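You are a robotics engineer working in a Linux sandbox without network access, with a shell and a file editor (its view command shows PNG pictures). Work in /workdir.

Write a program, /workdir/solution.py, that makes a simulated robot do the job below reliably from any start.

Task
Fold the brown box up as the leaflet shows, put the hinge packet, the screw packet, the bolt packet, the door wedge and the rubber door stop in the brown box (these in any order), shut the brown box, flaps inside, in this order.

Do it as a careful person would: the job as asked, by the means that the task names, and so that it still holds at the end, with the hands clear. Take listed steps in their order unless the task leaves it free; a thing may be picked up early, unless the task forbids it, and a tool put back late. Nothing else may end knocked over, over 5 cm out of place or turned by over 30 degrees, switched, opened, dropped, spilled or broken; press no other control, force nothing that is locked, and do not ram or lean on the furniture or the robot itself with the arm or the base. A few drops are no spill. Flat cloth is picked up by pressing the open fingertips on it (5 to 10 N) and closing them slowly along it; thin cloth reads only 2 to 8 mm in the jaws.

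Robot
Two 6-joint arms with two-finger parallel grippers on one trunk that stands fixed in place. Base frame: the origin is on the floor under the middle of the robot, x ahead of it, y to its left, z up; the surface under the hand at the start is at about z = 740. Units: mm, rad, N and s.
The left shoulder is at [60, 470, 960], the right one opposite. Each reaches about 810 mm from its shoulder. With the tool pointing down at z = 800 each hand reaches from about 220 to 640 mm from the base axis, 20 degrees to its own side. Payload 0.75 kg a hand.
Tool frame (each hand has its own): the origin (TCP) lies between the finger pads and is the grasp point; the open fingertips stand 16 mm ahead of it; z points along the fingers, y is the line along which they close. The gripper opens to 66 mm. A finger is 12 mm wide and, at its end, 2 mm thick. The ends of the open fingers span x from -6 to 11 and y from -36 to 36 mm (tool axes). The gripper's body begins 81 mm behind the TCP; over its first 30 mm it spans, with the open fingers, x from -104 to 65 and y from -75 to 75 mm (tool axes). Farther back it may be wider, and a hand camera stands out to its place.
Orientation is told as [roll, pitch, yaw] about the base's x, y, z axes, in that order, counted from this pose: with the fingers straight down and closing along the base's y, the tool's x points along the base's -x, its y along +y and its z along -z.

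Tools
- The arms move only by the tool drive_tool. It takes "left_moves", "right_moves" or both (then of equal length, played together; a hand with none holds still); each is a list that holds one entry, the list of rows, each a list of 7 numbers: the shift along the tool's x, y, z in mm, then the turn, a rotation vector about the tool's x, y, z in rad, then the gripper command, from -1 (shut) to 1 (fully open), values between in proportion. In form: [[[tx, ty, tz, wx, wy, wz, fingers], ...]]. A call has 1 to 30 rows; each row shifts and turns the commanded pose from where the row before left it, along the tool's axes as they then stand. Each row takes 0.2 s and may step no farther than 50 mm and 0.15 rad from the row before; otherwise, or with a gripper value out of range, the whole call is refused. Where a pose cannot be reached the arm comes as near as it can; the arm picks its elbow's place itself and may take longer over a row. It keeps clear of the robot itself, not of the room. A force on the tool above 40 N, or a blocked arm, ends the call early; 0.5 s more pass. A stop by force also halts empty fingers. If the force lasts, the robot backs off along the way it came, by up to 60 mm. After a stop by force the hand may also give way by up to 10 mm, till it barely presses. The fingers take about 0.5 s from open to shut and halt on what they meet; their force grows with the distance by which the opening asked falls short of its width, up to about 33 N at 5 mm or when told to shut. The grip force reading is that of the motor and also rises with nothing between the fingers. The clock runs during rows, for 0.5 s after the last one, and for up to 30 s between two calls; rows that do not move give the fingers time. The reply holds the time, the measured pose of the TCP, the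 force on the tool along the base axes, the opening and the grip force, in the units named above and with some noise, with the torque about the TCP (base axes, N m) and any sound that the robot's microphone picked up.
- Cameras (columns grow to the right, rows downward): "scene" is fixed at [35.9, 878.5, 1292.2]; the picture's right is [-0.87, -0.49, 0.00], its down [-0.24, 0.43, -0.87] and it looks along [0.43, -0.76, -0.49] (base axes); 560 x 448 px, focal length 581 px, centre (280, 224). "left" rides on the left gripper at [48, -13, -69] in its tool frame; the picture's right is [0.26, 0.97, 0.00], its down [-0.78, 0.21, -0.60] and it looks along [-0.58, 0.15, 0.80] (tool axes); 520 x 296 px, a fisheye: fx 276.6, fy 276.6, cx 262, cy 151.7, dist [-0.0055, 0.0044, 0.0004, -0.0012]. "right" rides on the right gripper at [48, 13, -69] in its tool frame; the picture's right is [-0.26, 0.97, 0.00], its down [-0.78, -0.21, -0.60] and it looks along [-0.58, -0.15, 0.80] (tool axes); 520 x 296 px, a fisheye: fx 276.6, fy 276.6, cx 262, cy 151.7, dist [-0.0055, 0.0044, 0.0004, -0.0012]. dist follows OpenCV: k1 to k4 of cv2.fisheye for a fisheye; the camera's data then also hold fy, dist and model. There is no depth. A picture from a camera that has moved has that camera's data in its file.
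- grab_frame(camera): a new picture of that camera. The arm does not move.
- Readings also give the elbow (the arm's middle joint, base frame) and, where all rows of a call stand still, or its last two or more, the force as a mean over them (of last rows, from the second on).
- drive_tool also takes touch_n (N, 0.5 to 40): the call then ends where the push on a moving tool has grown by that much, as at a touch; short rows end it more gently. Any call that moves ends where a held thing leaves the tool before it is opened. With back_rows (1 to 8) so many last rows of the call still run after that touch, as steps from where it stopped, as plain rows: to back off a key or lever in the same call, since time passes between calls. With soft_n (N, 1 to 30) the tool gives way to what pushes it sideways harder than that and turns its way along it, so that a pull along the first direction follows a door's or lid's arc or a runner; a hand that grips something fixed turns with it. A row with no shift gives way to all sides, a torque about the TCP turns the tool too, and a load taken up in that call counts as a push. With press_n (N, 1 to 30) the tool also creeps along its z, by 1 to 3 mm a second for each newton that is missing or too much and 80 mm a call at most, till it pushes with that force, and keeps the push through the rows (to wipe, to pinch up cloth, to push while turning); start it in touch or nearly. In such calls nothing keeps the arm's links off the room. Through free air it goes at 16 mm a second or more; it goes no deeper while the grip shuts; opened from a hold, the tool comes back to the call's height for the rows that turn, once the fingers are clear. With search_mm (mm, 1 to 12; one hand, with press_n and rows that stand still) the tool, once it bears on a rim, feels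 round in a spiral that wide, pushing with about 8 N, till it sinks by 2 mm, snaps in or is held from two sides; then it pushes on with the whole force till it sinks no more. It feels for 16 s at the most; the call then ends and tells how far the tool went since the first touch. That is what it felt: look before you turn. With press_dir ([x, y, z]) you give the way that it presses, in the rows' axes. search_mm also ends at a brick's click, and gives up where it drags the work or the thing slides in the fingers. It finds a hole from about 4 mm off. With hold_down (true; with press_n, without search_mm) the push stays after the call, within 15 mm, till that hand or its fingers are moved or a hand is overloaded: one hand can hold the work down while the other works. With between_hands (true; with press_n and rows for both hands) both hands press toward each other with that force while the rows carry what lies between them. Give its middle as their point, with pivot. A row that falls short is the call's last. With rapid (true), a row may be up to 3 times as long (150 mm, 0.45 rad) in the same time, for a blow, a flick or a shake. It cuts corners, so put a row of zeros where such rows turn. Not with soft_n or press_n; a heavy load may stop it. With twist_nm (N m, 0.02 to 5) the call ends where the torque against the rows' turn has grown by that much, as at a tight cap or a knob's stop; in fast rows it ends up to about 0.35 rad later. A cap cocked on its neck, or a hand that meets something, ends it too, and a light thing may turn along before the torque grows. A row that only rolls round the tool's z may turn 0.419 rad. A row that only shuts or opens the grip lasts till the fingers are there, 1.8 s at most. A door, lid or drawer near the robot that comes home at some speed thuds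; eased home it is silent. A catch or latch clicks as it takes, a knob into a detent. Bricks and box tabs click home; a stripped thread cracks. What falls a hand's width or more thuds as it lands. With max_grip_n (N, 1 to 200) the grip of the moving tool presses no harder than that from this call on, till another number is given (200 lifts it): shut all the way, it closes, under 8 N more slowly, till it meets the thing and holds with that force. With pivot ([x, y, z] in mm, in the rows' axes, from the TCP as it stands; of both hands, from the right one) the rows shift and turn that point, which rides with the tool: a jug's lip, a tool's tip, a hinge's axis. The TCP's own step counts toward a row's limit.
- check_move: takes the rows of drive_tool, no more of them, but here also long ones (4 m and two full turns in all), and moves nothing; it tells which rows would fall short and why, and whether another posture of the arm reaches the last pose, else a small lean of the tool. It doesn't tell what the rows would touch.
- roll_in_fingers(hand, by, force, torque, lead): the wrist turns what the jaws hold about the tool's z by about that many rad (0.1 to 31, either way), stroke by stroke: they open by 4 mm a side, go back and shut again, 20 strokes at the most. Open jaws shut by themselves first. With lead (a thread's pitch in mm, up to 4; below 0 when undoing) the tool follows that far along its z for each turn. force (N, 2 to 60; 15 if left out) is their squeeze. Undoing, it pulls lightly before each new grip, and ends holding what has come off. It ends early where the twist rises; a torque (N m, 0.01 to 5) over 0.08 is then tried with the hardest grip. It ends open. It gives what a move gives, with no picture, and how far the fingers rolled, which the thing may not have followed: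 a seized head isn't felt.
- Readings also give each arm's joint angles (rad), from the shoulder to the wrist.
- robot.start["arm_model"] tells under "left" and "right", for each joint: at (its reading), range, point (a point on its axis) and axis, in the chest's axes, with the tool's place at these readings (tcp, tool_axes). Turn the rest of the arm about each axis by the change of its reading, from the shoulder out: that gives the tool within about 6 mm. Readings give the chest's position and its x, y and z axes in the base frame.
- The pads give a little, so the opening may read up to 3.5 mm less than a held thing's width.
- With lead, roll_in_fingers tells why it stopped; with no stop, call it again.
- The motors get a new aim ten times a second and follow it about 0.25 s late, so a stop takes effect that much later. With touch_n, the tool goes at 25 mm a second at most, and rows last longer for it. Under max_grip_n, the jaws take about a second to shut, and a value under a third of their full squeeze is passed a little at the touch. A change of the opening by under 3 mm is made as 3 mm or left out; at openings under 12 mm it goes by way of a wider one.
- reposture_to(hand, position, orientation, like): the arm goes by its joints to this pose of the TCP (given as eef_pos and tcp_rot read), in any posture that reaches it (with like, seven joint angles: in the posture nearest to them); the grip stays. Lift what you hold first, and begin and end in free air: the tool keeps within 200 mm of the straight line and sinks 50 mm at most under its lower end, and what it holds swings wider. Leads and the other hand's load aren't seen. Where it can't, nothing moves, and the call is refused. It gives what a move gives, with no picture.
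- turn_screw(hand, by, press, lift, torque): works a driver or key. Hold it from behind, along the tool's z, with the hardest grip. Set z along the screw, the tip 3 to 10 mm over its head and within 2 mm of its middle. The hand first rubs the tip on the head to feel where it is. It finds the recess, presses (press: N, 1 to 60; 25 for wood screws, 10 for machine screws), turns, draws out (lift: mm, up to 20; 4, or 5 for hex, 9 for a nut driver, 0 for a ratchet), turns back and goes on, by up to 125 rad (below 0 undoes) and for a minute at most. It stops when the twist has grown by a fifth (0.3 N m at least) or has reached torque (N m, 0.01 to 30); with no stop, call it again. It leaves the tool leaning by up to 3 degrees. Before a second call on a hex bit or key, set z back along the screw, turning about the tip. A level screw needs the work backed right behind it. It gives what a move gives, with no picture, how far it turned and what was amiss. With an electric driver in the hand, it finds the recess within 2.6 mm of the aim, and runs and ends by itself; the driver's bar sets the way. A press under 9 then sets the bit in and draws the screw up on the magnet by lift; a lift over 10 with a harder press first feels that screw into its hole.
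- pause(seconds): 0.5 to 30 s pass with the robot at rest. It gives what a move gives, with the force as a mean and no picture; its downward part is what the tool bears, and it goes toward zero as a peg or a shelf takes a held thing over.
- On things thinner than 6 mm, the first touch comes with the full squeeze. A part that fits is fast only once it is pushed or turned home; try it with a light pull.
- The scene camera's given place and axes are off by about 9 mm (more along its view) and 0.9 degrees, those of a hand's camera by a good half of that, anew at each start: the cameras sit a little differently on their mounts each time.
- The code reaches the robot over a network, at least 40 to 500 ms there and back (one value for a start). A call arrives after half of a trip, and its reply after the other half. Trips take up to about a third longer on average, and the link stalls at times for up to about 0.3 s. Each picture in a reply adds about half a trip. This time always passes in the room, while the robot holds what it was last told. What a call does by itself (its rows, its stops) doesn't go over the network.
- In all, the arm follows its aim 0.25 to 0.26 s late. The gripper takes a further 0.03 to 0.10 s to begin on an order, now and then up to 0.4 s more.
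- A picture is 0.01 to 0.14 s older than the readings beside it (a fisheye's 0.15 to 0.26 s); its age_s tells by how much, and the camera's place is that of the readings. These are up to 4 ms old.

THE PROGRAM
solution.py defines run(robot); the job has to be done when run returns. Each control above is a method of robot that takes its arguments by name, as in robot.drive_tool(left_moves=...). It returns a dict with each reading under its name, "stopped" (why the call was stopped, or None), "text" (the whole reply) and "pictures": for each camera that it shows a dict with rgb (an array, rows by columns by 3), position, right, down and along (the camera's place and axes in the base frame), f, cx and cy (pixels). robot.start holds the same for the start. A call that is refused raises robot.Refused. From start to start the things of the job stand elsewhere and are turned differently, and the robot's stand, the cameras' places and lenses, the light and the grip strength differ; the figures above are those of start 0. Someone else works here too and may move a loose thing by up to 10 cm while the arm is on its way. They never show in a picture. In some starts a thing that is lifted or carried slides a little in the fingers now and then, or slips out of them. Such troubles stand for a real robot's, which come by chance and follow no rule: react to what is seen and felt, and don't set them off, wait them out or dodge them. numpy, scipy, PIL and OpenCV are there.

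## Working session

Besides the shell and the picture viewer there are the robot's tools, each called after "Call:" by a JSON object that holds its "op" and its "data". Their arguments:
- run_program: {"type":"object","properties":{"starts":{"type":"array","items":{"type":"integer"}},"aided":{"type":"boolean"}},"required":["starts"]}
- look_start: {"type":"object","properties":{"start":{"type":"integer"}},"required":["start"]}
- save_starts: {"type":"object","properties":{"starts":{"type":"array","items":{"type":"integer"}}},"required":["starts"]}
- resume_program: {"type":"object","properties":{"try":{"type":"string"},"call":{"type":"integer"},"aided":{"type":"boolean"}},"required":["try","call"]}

Start 0 reads:
t: 0.0
left_eef_pos: [331.0, 255.7, 1036.3]
left_tcp_rot: [0.012, 0.014, -0.004]
left_contact_force: [-0.4, 1.1, 0.6]
left_moment: [0.0, -0.02, 0.02]
left_width: 66.0
left_finger_force: 0.0
left_joint angles: [0.67, -0.03, 0.0, 1.686, -0.002, 1.504, 0.665]
left_elbow: [99.9, 439.1, 1261.9]
right_eef_pos: [349.0, -39.5, 989.0]
right_tcp_rot: [-0.019, 0.014, 0.007]
right_contact_force: [0.4, 0.5, 0.4]
right_moment: [0.0, -0.03, 0.0]
right_width: 66.0
right_finger_force: 0.1
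right_joint angles: [0.979, 0.627, 0.0, 0.876, 0.002, 1.663, 0.972]
right_elbow: [185.0, -284.0, 1168.0]
chest position: [0.0, 0.0, 960.1]
chest axes: [[1.0, 0.0, 0.0], [0.0, 1.0, 0.0], [0.0, 0.0, 1.0]]
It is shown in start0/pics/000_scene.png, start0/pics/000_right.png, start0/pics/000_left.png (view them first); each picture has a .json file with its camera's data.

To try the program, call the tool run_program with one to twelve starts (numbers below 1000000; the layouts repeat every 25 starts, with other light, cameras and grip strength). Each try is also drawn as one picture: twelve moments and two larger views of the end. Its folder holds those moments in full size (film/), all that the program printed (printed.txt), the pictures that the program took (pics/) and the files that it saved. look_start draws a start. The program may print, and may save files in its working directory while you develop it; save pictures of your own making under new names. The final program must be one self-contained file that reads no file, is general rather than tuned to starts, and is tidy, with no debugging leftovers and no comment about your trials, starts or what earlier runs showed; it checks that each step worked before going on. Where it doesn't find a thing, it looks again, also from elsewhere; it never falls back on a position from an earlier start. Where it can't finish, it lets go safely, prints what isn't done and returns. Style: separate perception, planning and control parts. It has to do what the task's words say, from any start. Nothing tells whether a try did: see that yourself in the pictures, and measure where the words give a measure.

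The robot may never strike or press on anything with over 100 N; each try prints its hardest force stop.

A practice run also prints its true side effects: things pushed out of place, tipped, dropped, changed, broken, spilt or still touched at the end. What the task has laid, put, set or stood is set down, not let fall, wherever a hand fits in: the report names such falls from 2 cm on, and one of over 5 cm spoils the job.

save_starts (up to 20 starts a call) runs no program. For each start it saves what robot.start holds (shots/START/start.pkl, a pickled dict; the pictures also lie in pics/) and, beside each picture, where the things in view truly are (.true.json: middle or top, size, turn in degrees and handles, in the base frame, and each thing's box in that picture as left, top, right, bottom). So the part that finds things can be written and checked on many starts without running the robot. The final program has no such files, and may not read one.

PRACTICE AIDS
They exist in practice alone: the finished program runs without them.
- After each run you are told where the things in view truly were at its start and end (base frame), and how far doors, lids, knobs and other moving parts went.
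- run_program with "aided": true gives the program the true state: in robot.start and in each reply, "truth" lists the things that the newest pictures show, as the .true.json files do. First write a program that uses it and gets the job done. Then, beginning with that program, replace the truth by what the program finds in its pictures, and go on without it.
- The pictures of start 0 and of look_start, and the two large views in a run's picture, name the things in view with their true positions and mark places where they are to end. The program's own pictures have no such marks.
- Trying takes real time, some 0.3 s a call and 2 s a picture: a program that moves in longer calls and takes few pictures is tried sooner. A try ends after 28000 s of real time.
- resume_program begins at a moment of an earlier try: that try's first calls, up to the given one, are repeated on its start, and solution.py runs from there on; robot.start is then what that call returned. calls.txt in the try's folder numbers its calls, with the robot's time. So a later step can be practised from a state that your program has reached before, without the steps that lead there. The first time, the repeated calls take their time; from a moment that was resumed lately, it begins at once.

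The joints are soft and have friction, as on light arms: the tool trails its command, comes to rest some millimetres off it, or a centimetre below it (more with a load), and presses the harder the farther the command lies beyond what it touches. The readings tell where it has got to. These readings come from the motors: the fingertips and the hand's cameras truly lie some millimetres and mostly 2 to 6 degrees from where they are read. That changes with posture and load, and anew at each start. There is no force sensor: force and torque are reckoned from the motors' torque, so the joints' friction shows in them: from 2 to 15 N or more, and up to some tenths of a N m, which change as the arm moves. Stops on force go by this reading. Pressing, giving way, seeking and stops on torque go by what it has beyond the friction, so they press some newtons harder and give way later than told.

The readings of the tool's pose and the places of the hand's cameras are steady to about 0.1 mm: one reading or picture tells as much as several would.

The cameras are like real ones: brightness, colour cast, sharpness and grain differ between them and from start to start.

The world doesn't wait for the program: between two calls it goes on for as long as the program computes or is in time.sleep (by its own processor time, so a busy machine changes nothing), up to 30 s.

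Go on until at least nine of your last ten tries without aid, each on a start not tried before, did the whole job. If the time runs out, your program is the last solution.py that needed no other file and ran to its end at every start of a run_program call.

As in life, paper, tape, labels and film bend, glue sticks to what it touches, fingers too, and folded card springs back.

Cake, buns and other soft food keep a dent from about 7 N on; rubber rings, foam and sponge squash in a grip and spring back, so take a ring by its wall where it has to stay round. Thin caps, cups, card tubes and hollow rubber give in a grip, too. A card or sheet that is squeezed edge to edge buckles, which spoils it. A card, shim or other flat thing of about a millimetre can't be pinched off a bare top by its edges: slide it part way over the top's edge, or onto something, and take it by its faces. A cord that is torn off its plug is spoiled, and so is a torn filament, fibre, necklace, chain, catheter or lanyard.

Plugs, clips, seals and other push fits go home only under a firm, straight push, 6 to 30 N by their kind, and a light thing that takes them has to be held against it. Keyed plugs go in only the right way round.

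```bash
cd /workdir; ls -laR . | head -50; cat start0/pics/*.json; nproc; free -g; python3 -c "import cv2, numpy, scipy, sys; print(cv2.__version__, numpy.__version__, scipy.__version__, sys.version)"; pip list 2>/dev/null
```

```text
.:
total 16
drwxr-xr-x  4 agent agent 4096 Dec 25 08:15 .
drwxr-xr-x 22 root  root  4096 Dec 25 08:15 ..
drwxr-xr-x  2 agent agent 4096 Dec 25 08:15 pics
drwxr-xr-x  3 agent agent 4096 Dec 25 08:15 start0

./pics:
total 8
drwxr-xr-x 2 agent agent 4096 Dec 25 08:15 .
drwxr-xr-x 4 agent agent 4096 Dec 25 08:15 ..

./start0:
total 12
drwxr-xr-x 3 agent agent 4096 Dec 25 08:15 .
drwxr-xr-x 4 agent agent 4096 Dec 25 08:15 ..
drwxr-xr-x 2 agent agent 4096 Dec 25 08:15 pics

./start0/pics:
total 900
drwxr-xr-x 2 agent agent   4096 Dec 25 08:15 .
drwxr-xr-x 3 agent agent   4096 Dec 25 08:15 ..
-rw-r--r-- 1 agent agent    273 Jan  1  1970 000_left.json
-rw-r--r-- 1 agent agent 249067 Jan  1  1970 000_left.png
-rw-r--r-- 1 agent agent    273 Jan  1  1970 000_right.json
-rw-r--r-- 1 agent agent 226256 Jan  1  1970 000_right.png
-rw-r--r-- 1 agent agent    196 Jan  1  1970 000_scene.json
-rw-r--r-- 1 agent agent 419723 Jan  1  1970 000_scene.png
{"position": [284.3, 241.8, 1106.7], "right": [-0.2534, 0.9672, 0.0163], "down": [0.7849, 0.1957, 0.5877], "along": [0.5653, 0.1617, -0.8088], "f": 276.6, "cx": 262.0, "cy": 151.7, "fy": 276.6, "dist": [-0.0055, 0.0044, 0.0004, -0.0012], "model": "fisheye", "age_s": 0.226}{"position": [301.2, -25.5, 1059.3], "right": [0.2486, 0.9683, -0.0213], "down": [0.786, -0.1888, 0.5888], "along": [0.5661, -0.1631, -0.808], "f": 276.6, "cx": 262.0, "cy": 151.7, "fy": 276.6, "dist": [-0.0055, 0.0044, 0.0004, -0.0012], "model": "fisheye", "age_s": 0.236}{"position": [35.9, 878.5, 1292.2], "right": [-0.8697, -0.4936, 0.0], "down":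 [-0.2437, 0.4293, -0.8696], "along": [0.4293, -0.7563, -0.4937], "f": 581.1, "cx": 280.0, "cy": 224.0, "age_s": 0.051}2
               total        used        free      shared  buff/cache   available
Mem:               3           0           3           0           0           3
Swap:              0           0           0
4.12.0 2.3.5 1.16.1 3.13.15 (main, Aug  5 2026, 12:25:43) [GCC 15.3.0]
```

View /workdir/start0/pics/000_scene.png

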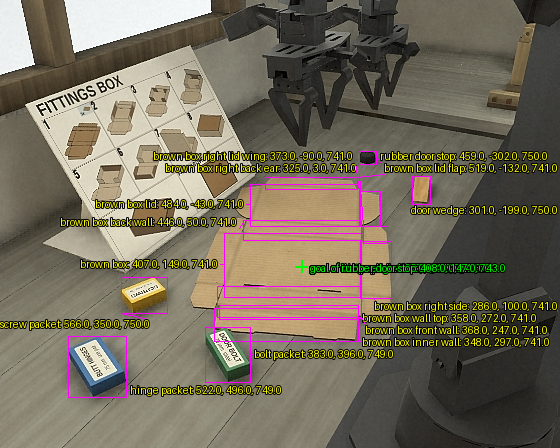

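View /workdir/start0/pics/000_right.png

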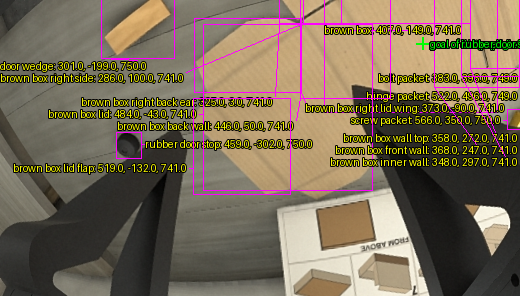

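View /workdir/start0/pics/000_left.png

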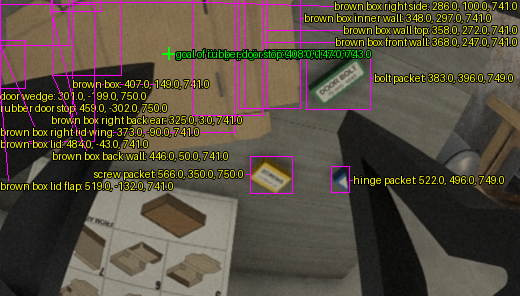

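Call:
{"op": "save_starts", "data": {"starts": [0,1,2,3,4,5,6,7,8,9,10,11,12]}}

```text
shots/0: start.pkl, pics/000_scene.true.json, pics/000_right.true.json, pics/000_left.true.json
shots/1: start.pkl, pics/000_scene.true.json, pics/000_right.true.json, pics/000_left.true.json
shots/2: start.pkl, pics/000_scene.true.json, pics/000_right.true.json, pics/000_left.true.json
shots/3: start.pkl, pics/000_scene.true.json, pics/000_right.true.json, pics/000_left.true.json
shots/4: start.pkl, pics/000_scene.true.json, pics/000_right.true.json, pics/000_left.true.json
shots/5: start.pkl, pics/000_scene.true.json, pics/000_right.true.json, pics/000_left.true.json
shots/6: start.pkl, pics/000_scene.true.json, pics/000_right.true.json, pics/000_left.true.json
shots/7: start.pkl, pics/000_scene.true.json, pics/000_right.true.json, pics/000_left.true.json
shots/8: start.pkl, pics/000_scene.true.json, pics/000_right.true.json, pics/000_left.true.json
shots/9: start.pkl, pics/000_scene.true.json, pics/000_right.true.json, pics/000_left.true.json
shots/10: start.pkl, pics/000_scene.true.json, pics/000_right.true.json, pics/000_left.true.json
shots/11: start.pkl, pics/000_scene.true.json, pics/000_right.true.json, pics/000_left.true.json
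shots/12: start.pkl, pics/000_scene.true.json, pics/000_right.true.json, pics/000_left.true.json
```

Call:
{"op": "save_starts", "data": {"starts": [13,14,15,16,17,18,19,20,21,22,23,24]}}

```text
shots/13: start.pkl, pics/000_scene.true.json, pics/000_right.true.json, pics/000_left.true.json
shots/14: start.pkl, pics/000_scene.true.json, pics/000_right.true.json, pics/000_left.true.json
shots/15: start.pkl, pics/000_scene.true.json, pics/000_right.true.json, pics/000_left.true.json
shots/16: start.pkl, pics/000_scene.true.json, pics/000_right.true.json, pics/000_left.true.json
shots/17: start.pkl, pics/000_scene.true.json, pics/000_right.true.json, pics/000_left.true.json
shots/18: start.pkl, pics/000_scene.true.json, pics/000_right.true.json, pics/000_left.true.json
shots/19: start.pkl, pics/000_scene.true.json, pics/000_right.true.json, pics/000_left.true.json
shots/20: start.pkl, pics/000_scene.true.json, pics/000_right.true.json, pics/000_left.true.json
shots/21: start.pkl, pics/000_scene.true.json, pics/000_right.true.json, pics/000_left.true.json
shots/22: start.pkl, pics/000_scene.true.json, pics/000_right.true.json, pics/000_left.true.json
shots/23: start.pkl, pics/000_scene.true.json, pics/000_right.true.json, pics/000_left.true.json
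shots/24: start.pkl, pics/000_scene.true.json, pics/000_right.true.json, pics/000_left.true.json
```

```bash
cd /workdir; ls -R shots/0; cat shots/0/pics/000_scene.true.json; python3 -c "
import pickle
d=pickle.load(open('shots/0/start.pkl','rb'))
for k,v in d.items():
    if k=='pictures':
        for c,p in v.items(): print(c,{a:(b if a!='rgb' else b.shape) for a,b in p.items()})
    else: print(k,':',v)
"
```

```text
shots/0:
pics
start.pkl

shots/0/pics:
000_left.json
000_left.png
000_left.true.json
000_right.json
000_right.png
000_right.true.json
000_scene.json
000_scene.png
000_scene.true.json
{"time_s": 0.0, "things": [{"name": "brown box", "centre": [407.0, 149.0, 741.0], "size": [213.0, 163.0, 3.0], "yaw": -158.0, "tilt": 0, "foot_top_z": [740.0, 743.0], "box": [224, 233, 361, 297]}, {"name": "hinge packet", "centre": [522.0, 496.0, 749.0], "size": [84.0, 44.0, 19.0], "yaw": -24.0, "tilt": 0, "foot_top_z": [740.0, 759.0], "box": [68, 336, 126, 397]}, {"name": "brown box inside", "top": [408.0, 147.0, 743.0], "size": [186.0, 126.0], "yaw": -158.0}, {"name": "screw packet", "centre": [566.0, 350.0, 750.0], "size": [56.0, 40.0, 20.0], "yaw": 66.0, "tilt": 0, "foot_top_z": [740.0, 760.0], "box": [121, 277, 167, 313]}, {"name": "bolt packet", "centre": [383.0, 396.0, 749.0], "size": [80.0, 32.0, 19.0], "yaw": 146.0, "tilt": 0, "foot_top_z": [740.0, 759.0], "box": [205, 327, 250, 382]}, {"name": "door wedge", "centre": [301.0, -199.0, 750.0], "size": [84.0, 30.0, 20.0], "yaw": 104.0, "tilt": 0, "foot_top_z": [740.0, 760.0], "box": [412, 176, 430, 204]}, {"name": "rubber door stop", "centre": [459.0, -302.0, 750.0], "size": [38.0, 38.0, 20.0], "yaw": -62.0, "tilt": 0, "foot_top_z": [740.0, 760.0], "box": [359, 151, 376, 164]}, {"name": "brown box right back ear", "centre":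 [325.0, 3.0, 741.0], "handles": [[337.0, -15.0, 741.0]], "moves": "turns", "axis": [-0.93, -0.37, 0.0], "pivot": [314.0, 27.0, 741.0], "now": 0.0, "shut_open": [90.0, 0.0], "box": [363, 226, 387, 243]}, {"name": "brown box right lid wing", "centre": [373.0, -90.0, 741.0], "handles": [[365.0, -106.0, 741.0]], "moves": "turns", "axis": [-0.37, 0.93, 0.0], "pivot": [389.0, -81.0, 741.0], "now": 0.0, "shut_open": [90.0, 0.0], "box": [359, 191, 380, 226]}, {"name": "brown box lid", "centre": [484.0, -43.0, 741.0], "moves": "turns", "axis": [-0.93, -0.37, 0.0], "pivot": [455.0, 28.0, 741.0], "now": 0.0, "shut_open": [90.0, 0.0], "box": [250, 184, 360, 226]}, {"name": "brown box back wall", "centre": [446.0, 50.0, 741.0], "moves": "turns", "axis": [-0.93, -0.37, 0.0], "pivot": [438.0, 73.0, 741.0], "now": -0.0, "shut_open": [90.0, 0.0], "box": [243, 220, 361, 240]}, {"name": "brown box right side", "centre": [286.0, 100.0, 741.0], "moves": "turns", "axis": [-0.37, 0.93, 0.0], "pivot": [308.0, 109.0, 741.0], "now": 0.0, "shut_open": [90.0, 0.0], "box": [360, 241, 391, 298]}, {"name": "brown box wall top", "centre": [358.0, 272.0, 741.0], "moves": "turns", "axis": [0.93, 0.37, 0.0], "pivot": [359.0, 269.0, 741.0], "now": -0.0, "shut_open": [90.0, 0.0], "box": [219, 305, 358, 319]}, {"name": "brown box front wall", "centre": [368.0, 247.0, 741.0], "moves": "turns", "axis": [0.93, 0.37, 0.0], "pivot": [377.0, 224.0, 741.0], "now": -0.0, "shut_open": [90.0, 0.0], "box": [217, 286, 361, 317]}, {"name": "brown box inner wall", "centre": [348.0, 297.0, 741.0], "handles": [[342.0, 312.0, 741.0]], "moves": "turns", "axis": [0.93, 0.37, 0.0], "pivot": [357.0, 275.0, 741.0], "now": -0.0, "shut_open": [90.0, 0.0], "box": [214, 308, 358, 341]}, {"name": "brown box lid flap", "centre": [519.0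, -132.0, 741.0], "handles": [[524.0, -144.0, 741.0]], "moves": "turns", "axis": [-0.93, -0.37, 0.0], "pivot": [512.0, -114.0, 741.0], "now": 0.0, "shut_open": [90.0, 0.0], "box": [265, 177, 357, 189]}]}stopped : None
text : t: 0.0
left_eef_pos: [331.0, 255.7, 1036.3]
left_tcp_rot: [0.012, 0.014, -0.004]
left_contact_force: [-0.4, 1.1, 0.6]
left_moment: [0.0, -0.02, 0.02]
left_width: 66.0
left_finger_force: 0.0
left_joint angles: [0.67, -0.03, 0.0, 1.686, -0.002, 1.504, 0.665]
left_elbow: [99.9, 439.1, 1261.9]
right_eef_pos: [349.0, -39.5, 989.0]
right_tcp_rot: [-0.019, 0.014, 0.007]
right_contact_force: [0.4, 0.5, 0.4]
right_moment: [0.0, -0.03, 0.0]
right_width: 66.0
right_finger_force: 0.1
right_joint angles: [0.979, 0.627, 0.0, 0.876, 0.002, 1.663, 0.972]
right_elbow: [185.0, -284.0, 1168.0]
chest position: [0.0, 0.0, 960.1]
chest axes: [[1.0, 0.0, 0.0], [0.0, 1.0, 0.0], [0.0, 0.0, 1.0]]
t : 0.0
left_eef_pos : [331.0, 255.7, 1036.3]
left_tcp_rot : [0.012, 0.014, -0.004]
left_contact_force : [-0.4, 1.1, 0.6]
left_moment : [0.0, -0.02, 0.02]
left_width : 66.0
left_finger_force : 0.0
left_joint angles : [0.67, -0.03, 0.0, 1.686, -0.002, 1.504, 0.665]
left_elbow : [99.9, 439.1, 1261.9]
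right_eef_pos : [349.0, -39.5, 989.0]
right_tcp_rot : [-0.019, 0.014, 0.007]
right_contact_force : [0.4, 0.5, 0.4]
right_moment : [0.0, -0.03, 0.0]
right_width : 66.0
right_finger_force : 0.1
right_joint angles : [0.979, 0.627, 0.0, 0.876, 0.002, 1.663, 0.972]
right_elbow : [185.0, -284.0, 1168.0]
chest position : [0.0, 0.0, 960.1]
chest axes : [[1.0, 0.0, 0.0], [0.0, 1.0, 0.0], [0.0, 0.0, 1.0]]
scene {'position': array([  35.9,  878.5, 1292.2]), 'right': array([-0.8697, -0.4936,  0.    ]), 'down': array([-0.2437,  0.4293, -0.8696]), 'along': array([ 0.4293, -0.7563, -0.4937]), 'f': 581.1, 'cx': 280.0, 'cy': 224.0, 'age_s': 0.051, 'rgb': (448, 560, 3)}
right {'position': array([ 301.2,  -25.5, 1059.3]), 'right': array([ 0.2486,  0.9683, -0.0213]), 'down': array([ 0.786 , -0.1888,  0.5888]), 'along': array([ 0.5661, -0.1631, -0.808 ]), 'f': 276.6, 'cx': 262.0, 'cy': 151.7, 'fy': 276.6, 'dist': array([-0.0055,  0.0044,  0.0004, -0.0012]), 'model': 'fisheye', 'age_s': 0.236, 'rgb': (296, 520, 3)}
left {'position': array([ 284.3,  241.8, 1106.7]), 'right': array([-0.2534,  0.9672,  0.0163]), 'down': array([0.7849, 0.1957, 0.5877]), 'along': array([ 0.5653,  0.1617, -0.8088]), 'f': 276.6, 'cx': 262.0, 'cy': 151.7, 'fy': 276.6, 'dist': array([-0.0055,  0.0044,  0.0004, -0.0012]), 'model': 'fisheye', 'age_s': 0.226, 'rgb': (296, 520, 3)}
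arm_model : {'left': {'at': [0.66968, -0.03037, 0.0, 1.68669, -0.00087, 1.50447, 0.66549], 'range': [[-3.05433, 3.05433], [-1.81514, 1.22173], [0.0, 0.0], [0.03491, 3.10669], [-3.05433, 3.05433], [-1.8326, 2.19911], [-3.05433, 3.05433]], 'point': [[60.0, 470.0, -48.0], [60.0, 470.0, 0.0], [60.0, 470.0, 0.0], [99.5, 438.7, 301.7], [255.7, 315.0, 284.6], [333.9, 253.2, 276.1], [332.3, 254.5, 171.3]], 'axis': [[0.0, 0.0, -1.0], [0.6208, 0.784, 0.0], [0.0, 0.0, 0.0], [0.6208, 0.784, 0.0], [-0.7811, 0.6185, 0.0853], [0.6208, 0.784, 0.0009], [0.0145, -0.0126, 0.9998]], 'slides': [False, False, False, False, False, False, False], 'tcp': [331.0, 255.7, 76.4], 'tool_axes': [[-0.9999, 0.0034, 0.0137], [0.0036, 0.9999, 0.0125], [-0.0137, 0.0126, -0.9998]]}, 'right': {'at': [0.97913, 0.62588, 0.0, 0.87581, 0.00175, 1.66365, 0.97145], 'range': [[-3.05433, 3.05433], [-1.81514, 1.22173], [0.0, 0.0], [0.03491, 3.10669], [-3.05433, 3.05433], [-1.8326, 2.19911], [-3.05433, 3.05433]], 'point': [[60.0, -470.0, -48.1], [60.0, -470.0, 0.0], [60.0, -470.0, 0.0], [184.9, -284.1, 208.3], [296.2, -118.5, 222.1], [351.9, -35.7, 229.0], [350.4, -37.6, 124.3]], 'axis': [[0.0, 0.0, 1.0], [-0.83, 0.5578, 0.0], [0.0, 0.0, 0.0], [-0.83, 0.5578, 0.0], [0.5564, 0.828, 0.0691], [-0.8301, 0.5577, 0.0017], [-0.0146, -0.0188, -0.9997]], 'slides': [False, False, False, False, False, False, False], 'tcp': [349.0, -39.4, 29.3], 'tool_axes': [[-0.9999, -0.0068, 0.0139], [-0.0071, 0.9998, -0.0187], [-0.0138, -0.0187, -0.9997]]}}
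```

```bash
cd /workdir; mkdir -p v; cat > mont.py <<'E'
import cv2, numpy as np, pickle,sys
def mont(ims, cols):
    h=max(i.shape[0] for i in ims); w=max(i.shape[1] for i in ims)
    rows=(len(ims)+cols-1)//cols
    M=np.zeros((rows*h,cols*w,3),np.uint8)
    for k,i in enumerate(ims):
        r,c=divmod(k,cols); M[r*h:r*h+i.shape[0],c*w:c*w+i.shape[1]]=i
    return M
E
python3 -c "
from mont import *
d=pickle.load(open('shots/0/start.pkl','rb'))
im=d['pictures']['scene']['rgb'][:,:,::-1]
cv2.imwrite('v/s0.png',cv2.resize(im,None,fx=2.5,fy=2.5,interpolation=cv2.INTER_CUBIC))
for n,r in enumerate([range(1,13),range(13,25)]):
  ims=[]
  for s in r:
    d=pickle.load(open(f'shots/{s}/start.pkl','rb'))
    im=d['pictures']['scene']['rgb'][:,:,::-1].copy()
    cv2.putText(im,str(s),(5,25),0,1,(0,0,255),2)
    ims.append(im)
  cv2.imwrite(f'v/m{n}.png',mont(ims,4))
"
python3 - <<'E'
import json
for s in range(25):
    T={}
    for c in ['scene','left','right']:
        for t in json.load(open(f'/workdir/shots/{s}/pics/000_{c}.true.json'))['things']: T[t['name']]=t
    print(s, ' | '.join(f"{n[:6]} {[int(x) for x in T[n]['centre'][:2]]} {[int(x) for x in T[n]['size']]} {int(T[n]['yaw'])}" if n in T else n+' ??' for n in ['brown box','hinge packet','screw packet','bolt packet','door wedge','rubber door stop']))
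E
```

```text
0 brown  [407, 149] [213, 163, 3] -158 | hinge  [522, 496] [84, 44, 19] -24 | screw  [566, 350] [56, 40, 20] 66 | bolt p [383, 396] [80, 32, 19] 146 | door w [301, -199] [84, 30, 20] 104 | rubber [459, -302] [38, 38, 20] -62
1 brown  [392, 84] [213, 163, 3] 177 | hinge  [570, 295] [84, 44, 19] -146 | screw  [291, 302] [56, 40, 20] 88 | bolt p [578, 415] [80, 32, 19] -106 | door w [432, -498] [84, 30, 20] -154 | rubber [324, -282] [38, 38, 20] 58
2 brown  [426, -146] [213, 163, 3] 33 | hinge  [515, 300] [84, 44, 19] -39 | screw  [663, 267] [56, 40, 20] 45 | bolt p [329, 359] [80, 32, 19] 79 | door w [449, -466] [84, 30, 20] 81 | rubber [376, -403] [38, 38, 20] -92
3 brown  [444, 56] [213, 163, 3] -169 | hinge  [354, 363] [84, 44, 19] -36 | screw  [721, 342] [56, 40, 20] 64 | bolt p [482, 441] [80, 32, 19] -136 | door w [379, -326] [84, 30, 20] -25 | rubber [381, -403] [38, 38, 20] -149
4 brown  [459, 131] [213, 163, 3] -177 | hinge  [354, 348] [84, 44, 19] 21 | screw  [558, 423] [56, 40, 20] 46 | bolt p [632, 296] [80, 32, 19] 2 | door w [474, -320] [84, 30, 20] 117 | rubber [345, -352] [38, 38, 20] 109
5 brown  [449, -17] [213, 163, 3] 7 | hinge  [346, 353] [84, 44, 19] 73 | screw  [462, 401] [56, 40, 20] -91 | bolt p [706, 257] [80, 32, 19] -14 | door w [566, -321] [84, 30, 20] 132 | rubber [365, -448] [38, 38, 20] -143
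6 brown  [388, 30] [213, 163, 3] -171 | hinge  [333, 364] [84, 44, 19] -179 | screw  [515, 355] [56, 40, 20] -168 | bolt p [590, 448] [80, 32, 19] -107 | door w [495, -326] [84, 30, 20] -97 | rubber [568, -359] [38, 38, 20] 53
7 brown  [365, 61] [213, 163, 3] 172 | hinge  [319, 301] [84, 44, 19] 156 | screw  [467, 426] [56, 40, 20] -70 | bolt p [558, 371] [80, 32, 19] 24 | door w [357, -349] [84, 30, 20] -62 | rubber [243, -314] [38, 38, 20] 87
8 brown  [390, 88] [213, 163, 3] -160 | hinge  [436, 354] [84, 44, 19] -124 | screw  [653, 197] [56, 40, 20] -65 | bolt p [308, 430] [80, 32, 19] -119 | door w [496, -337] [84, 30, 20] 88 | rubber [384, -344] [38, 38, 20] -95
9 brown  [426, 80] [213, 163, 3] -172 | hinge  [318, 479] [84, 44, 19] 157 | screw  [510, 386] [56, 40, 20] -40 | bolt p [412, 380] [80, 32, 19] -124 | door w [380, -433] [84, 30, 20] 75 | rubber [478, -282] [38, 38, 20] -101
10 brown  [379, 87] [213, 163, 3] -164 | hinge  [434, 329] [84, 44, 19] -39 | screw  [262, 322] [56, 40, 20] -34 | bolt p [379, 424] [80, 32, 19] 177 | door w [295, -266] [84, 30, 20] -51 | rubber [476, -268] [38, 38, 20] -143
11 brown  [416, 29] [213, 163, 3] 177 | hinge  [350, 308] [84, 44, 19] -99 | screw  [412, 439] [56, 40, 20] -19 | bolt p [586, 411] [80, 32, 19] -96 | door w [318, -360] [84, 30, 20] -38 | rubber [291, -479] [38, 38, 20] -7
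12 brown  [431, 67] [213, 163, 3] -178 | hinge  [657, 339] [84, 44, 19] -101 | screw  [329, 320] [56, 40, 20] 136 | bolt p [414, 432] [80, 32, 19] 146 | door w [525, -393] [84, 30, 20] -71 | rubber [370, -334] [38, 38, 20] -156
13 brown  [402, 59] [213, 163, 3] -169 | hinge  [383, 365] [84, 44, 19] 11 | screw  [486, 335] [56, 40, 20] 81 | bolt p [290, 331] [80, 32, 19] 65 | door w [427, -327] [84, 30, 20] 44 | rubber [310, -445] [38, 38, 20] 70
14 brown  [414, 92] [213, 163, 3] -179 | hinge  [325, 462] [84, 44, 19] -12 | screw  [393, 356] [56, 40, 20] -134 | bolt p [706, 362] [80, 32, 19] 44 | door w [381, -352] [84, 30, 20] 133 | rubber [513, -283] [38, 38, 20] 163
15 brown  [434, 207] [213, 163, 3] 172 | hinge  [318, 542] [84, 44, 19] 171 | screw  [437, 435] [56, 40, 20] -176 | bolt p [499, 586] [80, 32, 19] -100 | door w [471, -332] [84, 30, 20] -67 | rubber [619, 96] [38, 38, 20] -26
16 brown  [429, 27] [213, 163, 3] 180 | hinge  [352, 379] [84, 44, 19] 75 | screw  [729, 370] [56, 40, 20] -111 | bolt p [575, 288] [80, 32, 19] 180 | door w [576, -402] [84, 30, 20] -148 | rubber [443, -401] [38, 38, 20] 143
17 brown  [358, 66] [213, 163, 3] -170 | hinge  [226, 352] [84, 44, 19] 25 | screw  [567, 426] [56, 40, 20] 42 | bolt p [467, 357] [80, 32, 19] -53 | door w [282, -412] [84, 30, 20] 168 | rubber [642, -150] [38, 38, 20] 124
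18 brown  [461, 43] [213, 163, 3] 159 | hinge  [404, 324] [84, 44, 19] -69 | screw  [696, 212] [56, 40, 20] 88 | bolt p [558, 347] [80, 32, 19] -21 | door w [339, -347] [84, 30, 20] 100 | rubber [532, -321] [38, 38, 20] -68
19 brown  [385, 82] [213, 163, 3] -168 | hinge  [268, 301] [84, 44, 19] 93 | screw  [595, 294] [56, 40, 20] 59 | bolt p [374, 334] [80, 32, 19] -164 | door w [475, -436] [84, 30, 20] -73 | rubber [300, -362] [38, 38, 20] -127
20 brown  [422, 148] [213, 163, 3] 157 | hinge  [306, 359] [84, 44, 19] -92 | screw  [600, 358] [56, 40, 20] 165 | bolt p [378, 463] [80, 32, 19] 123 | door w [436, -330] [84, 30, 20] 81 | rubber [366, -306] [38, 38, 20] 160
21 brown  [386, 104] [213, 163, 3] 166 | hinge  [233, 410] [84, 44, 19] 26 | screw  [353, 493] [56, 40, 20] 166 | bolt p [489, 394] [80, 32, 19] 20 | door w [379, -322] [84, 30, 20] 88 | rubber [483, -353] [38, 38, 20] -86
22 brown  [449, 83] [213, 163, 3] 162 | hinge  [642, 442] [84, 44, 19] 6 | screw  [577, 525] [56, 40, 20] 87 | bolt p [471, 381] [80, 32, 19] -102 | door w [569, -390] [84, 30, 20] -172 | rubber [409, -312] [38, 38, 20] -90
23 brown  [359, 92] [213, 163, 3] 156 | hinge  [475, 305] [84, 44, 19] -6 | screw  [377, 395] [56, 40, 20] -122 | bolt p [619, 378] [80, 32, 19] 110 | door w [555, -348] [84, 30, 20] -163 | rubber [336, -420] [38, 38, 20] -110
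24 brown  [458, 38] [213, 163, 3] 165 | hinge  [429, 379] [84, 44, 19] 146 | screw  [535, 305] [56, 40, 20] -151 | bolt p [244, 422] [80, 32, 19] 70 | door w [395, -388] [84, 30, 20] -118 | rubber [582, -386] [38, 38, 20] -121
```

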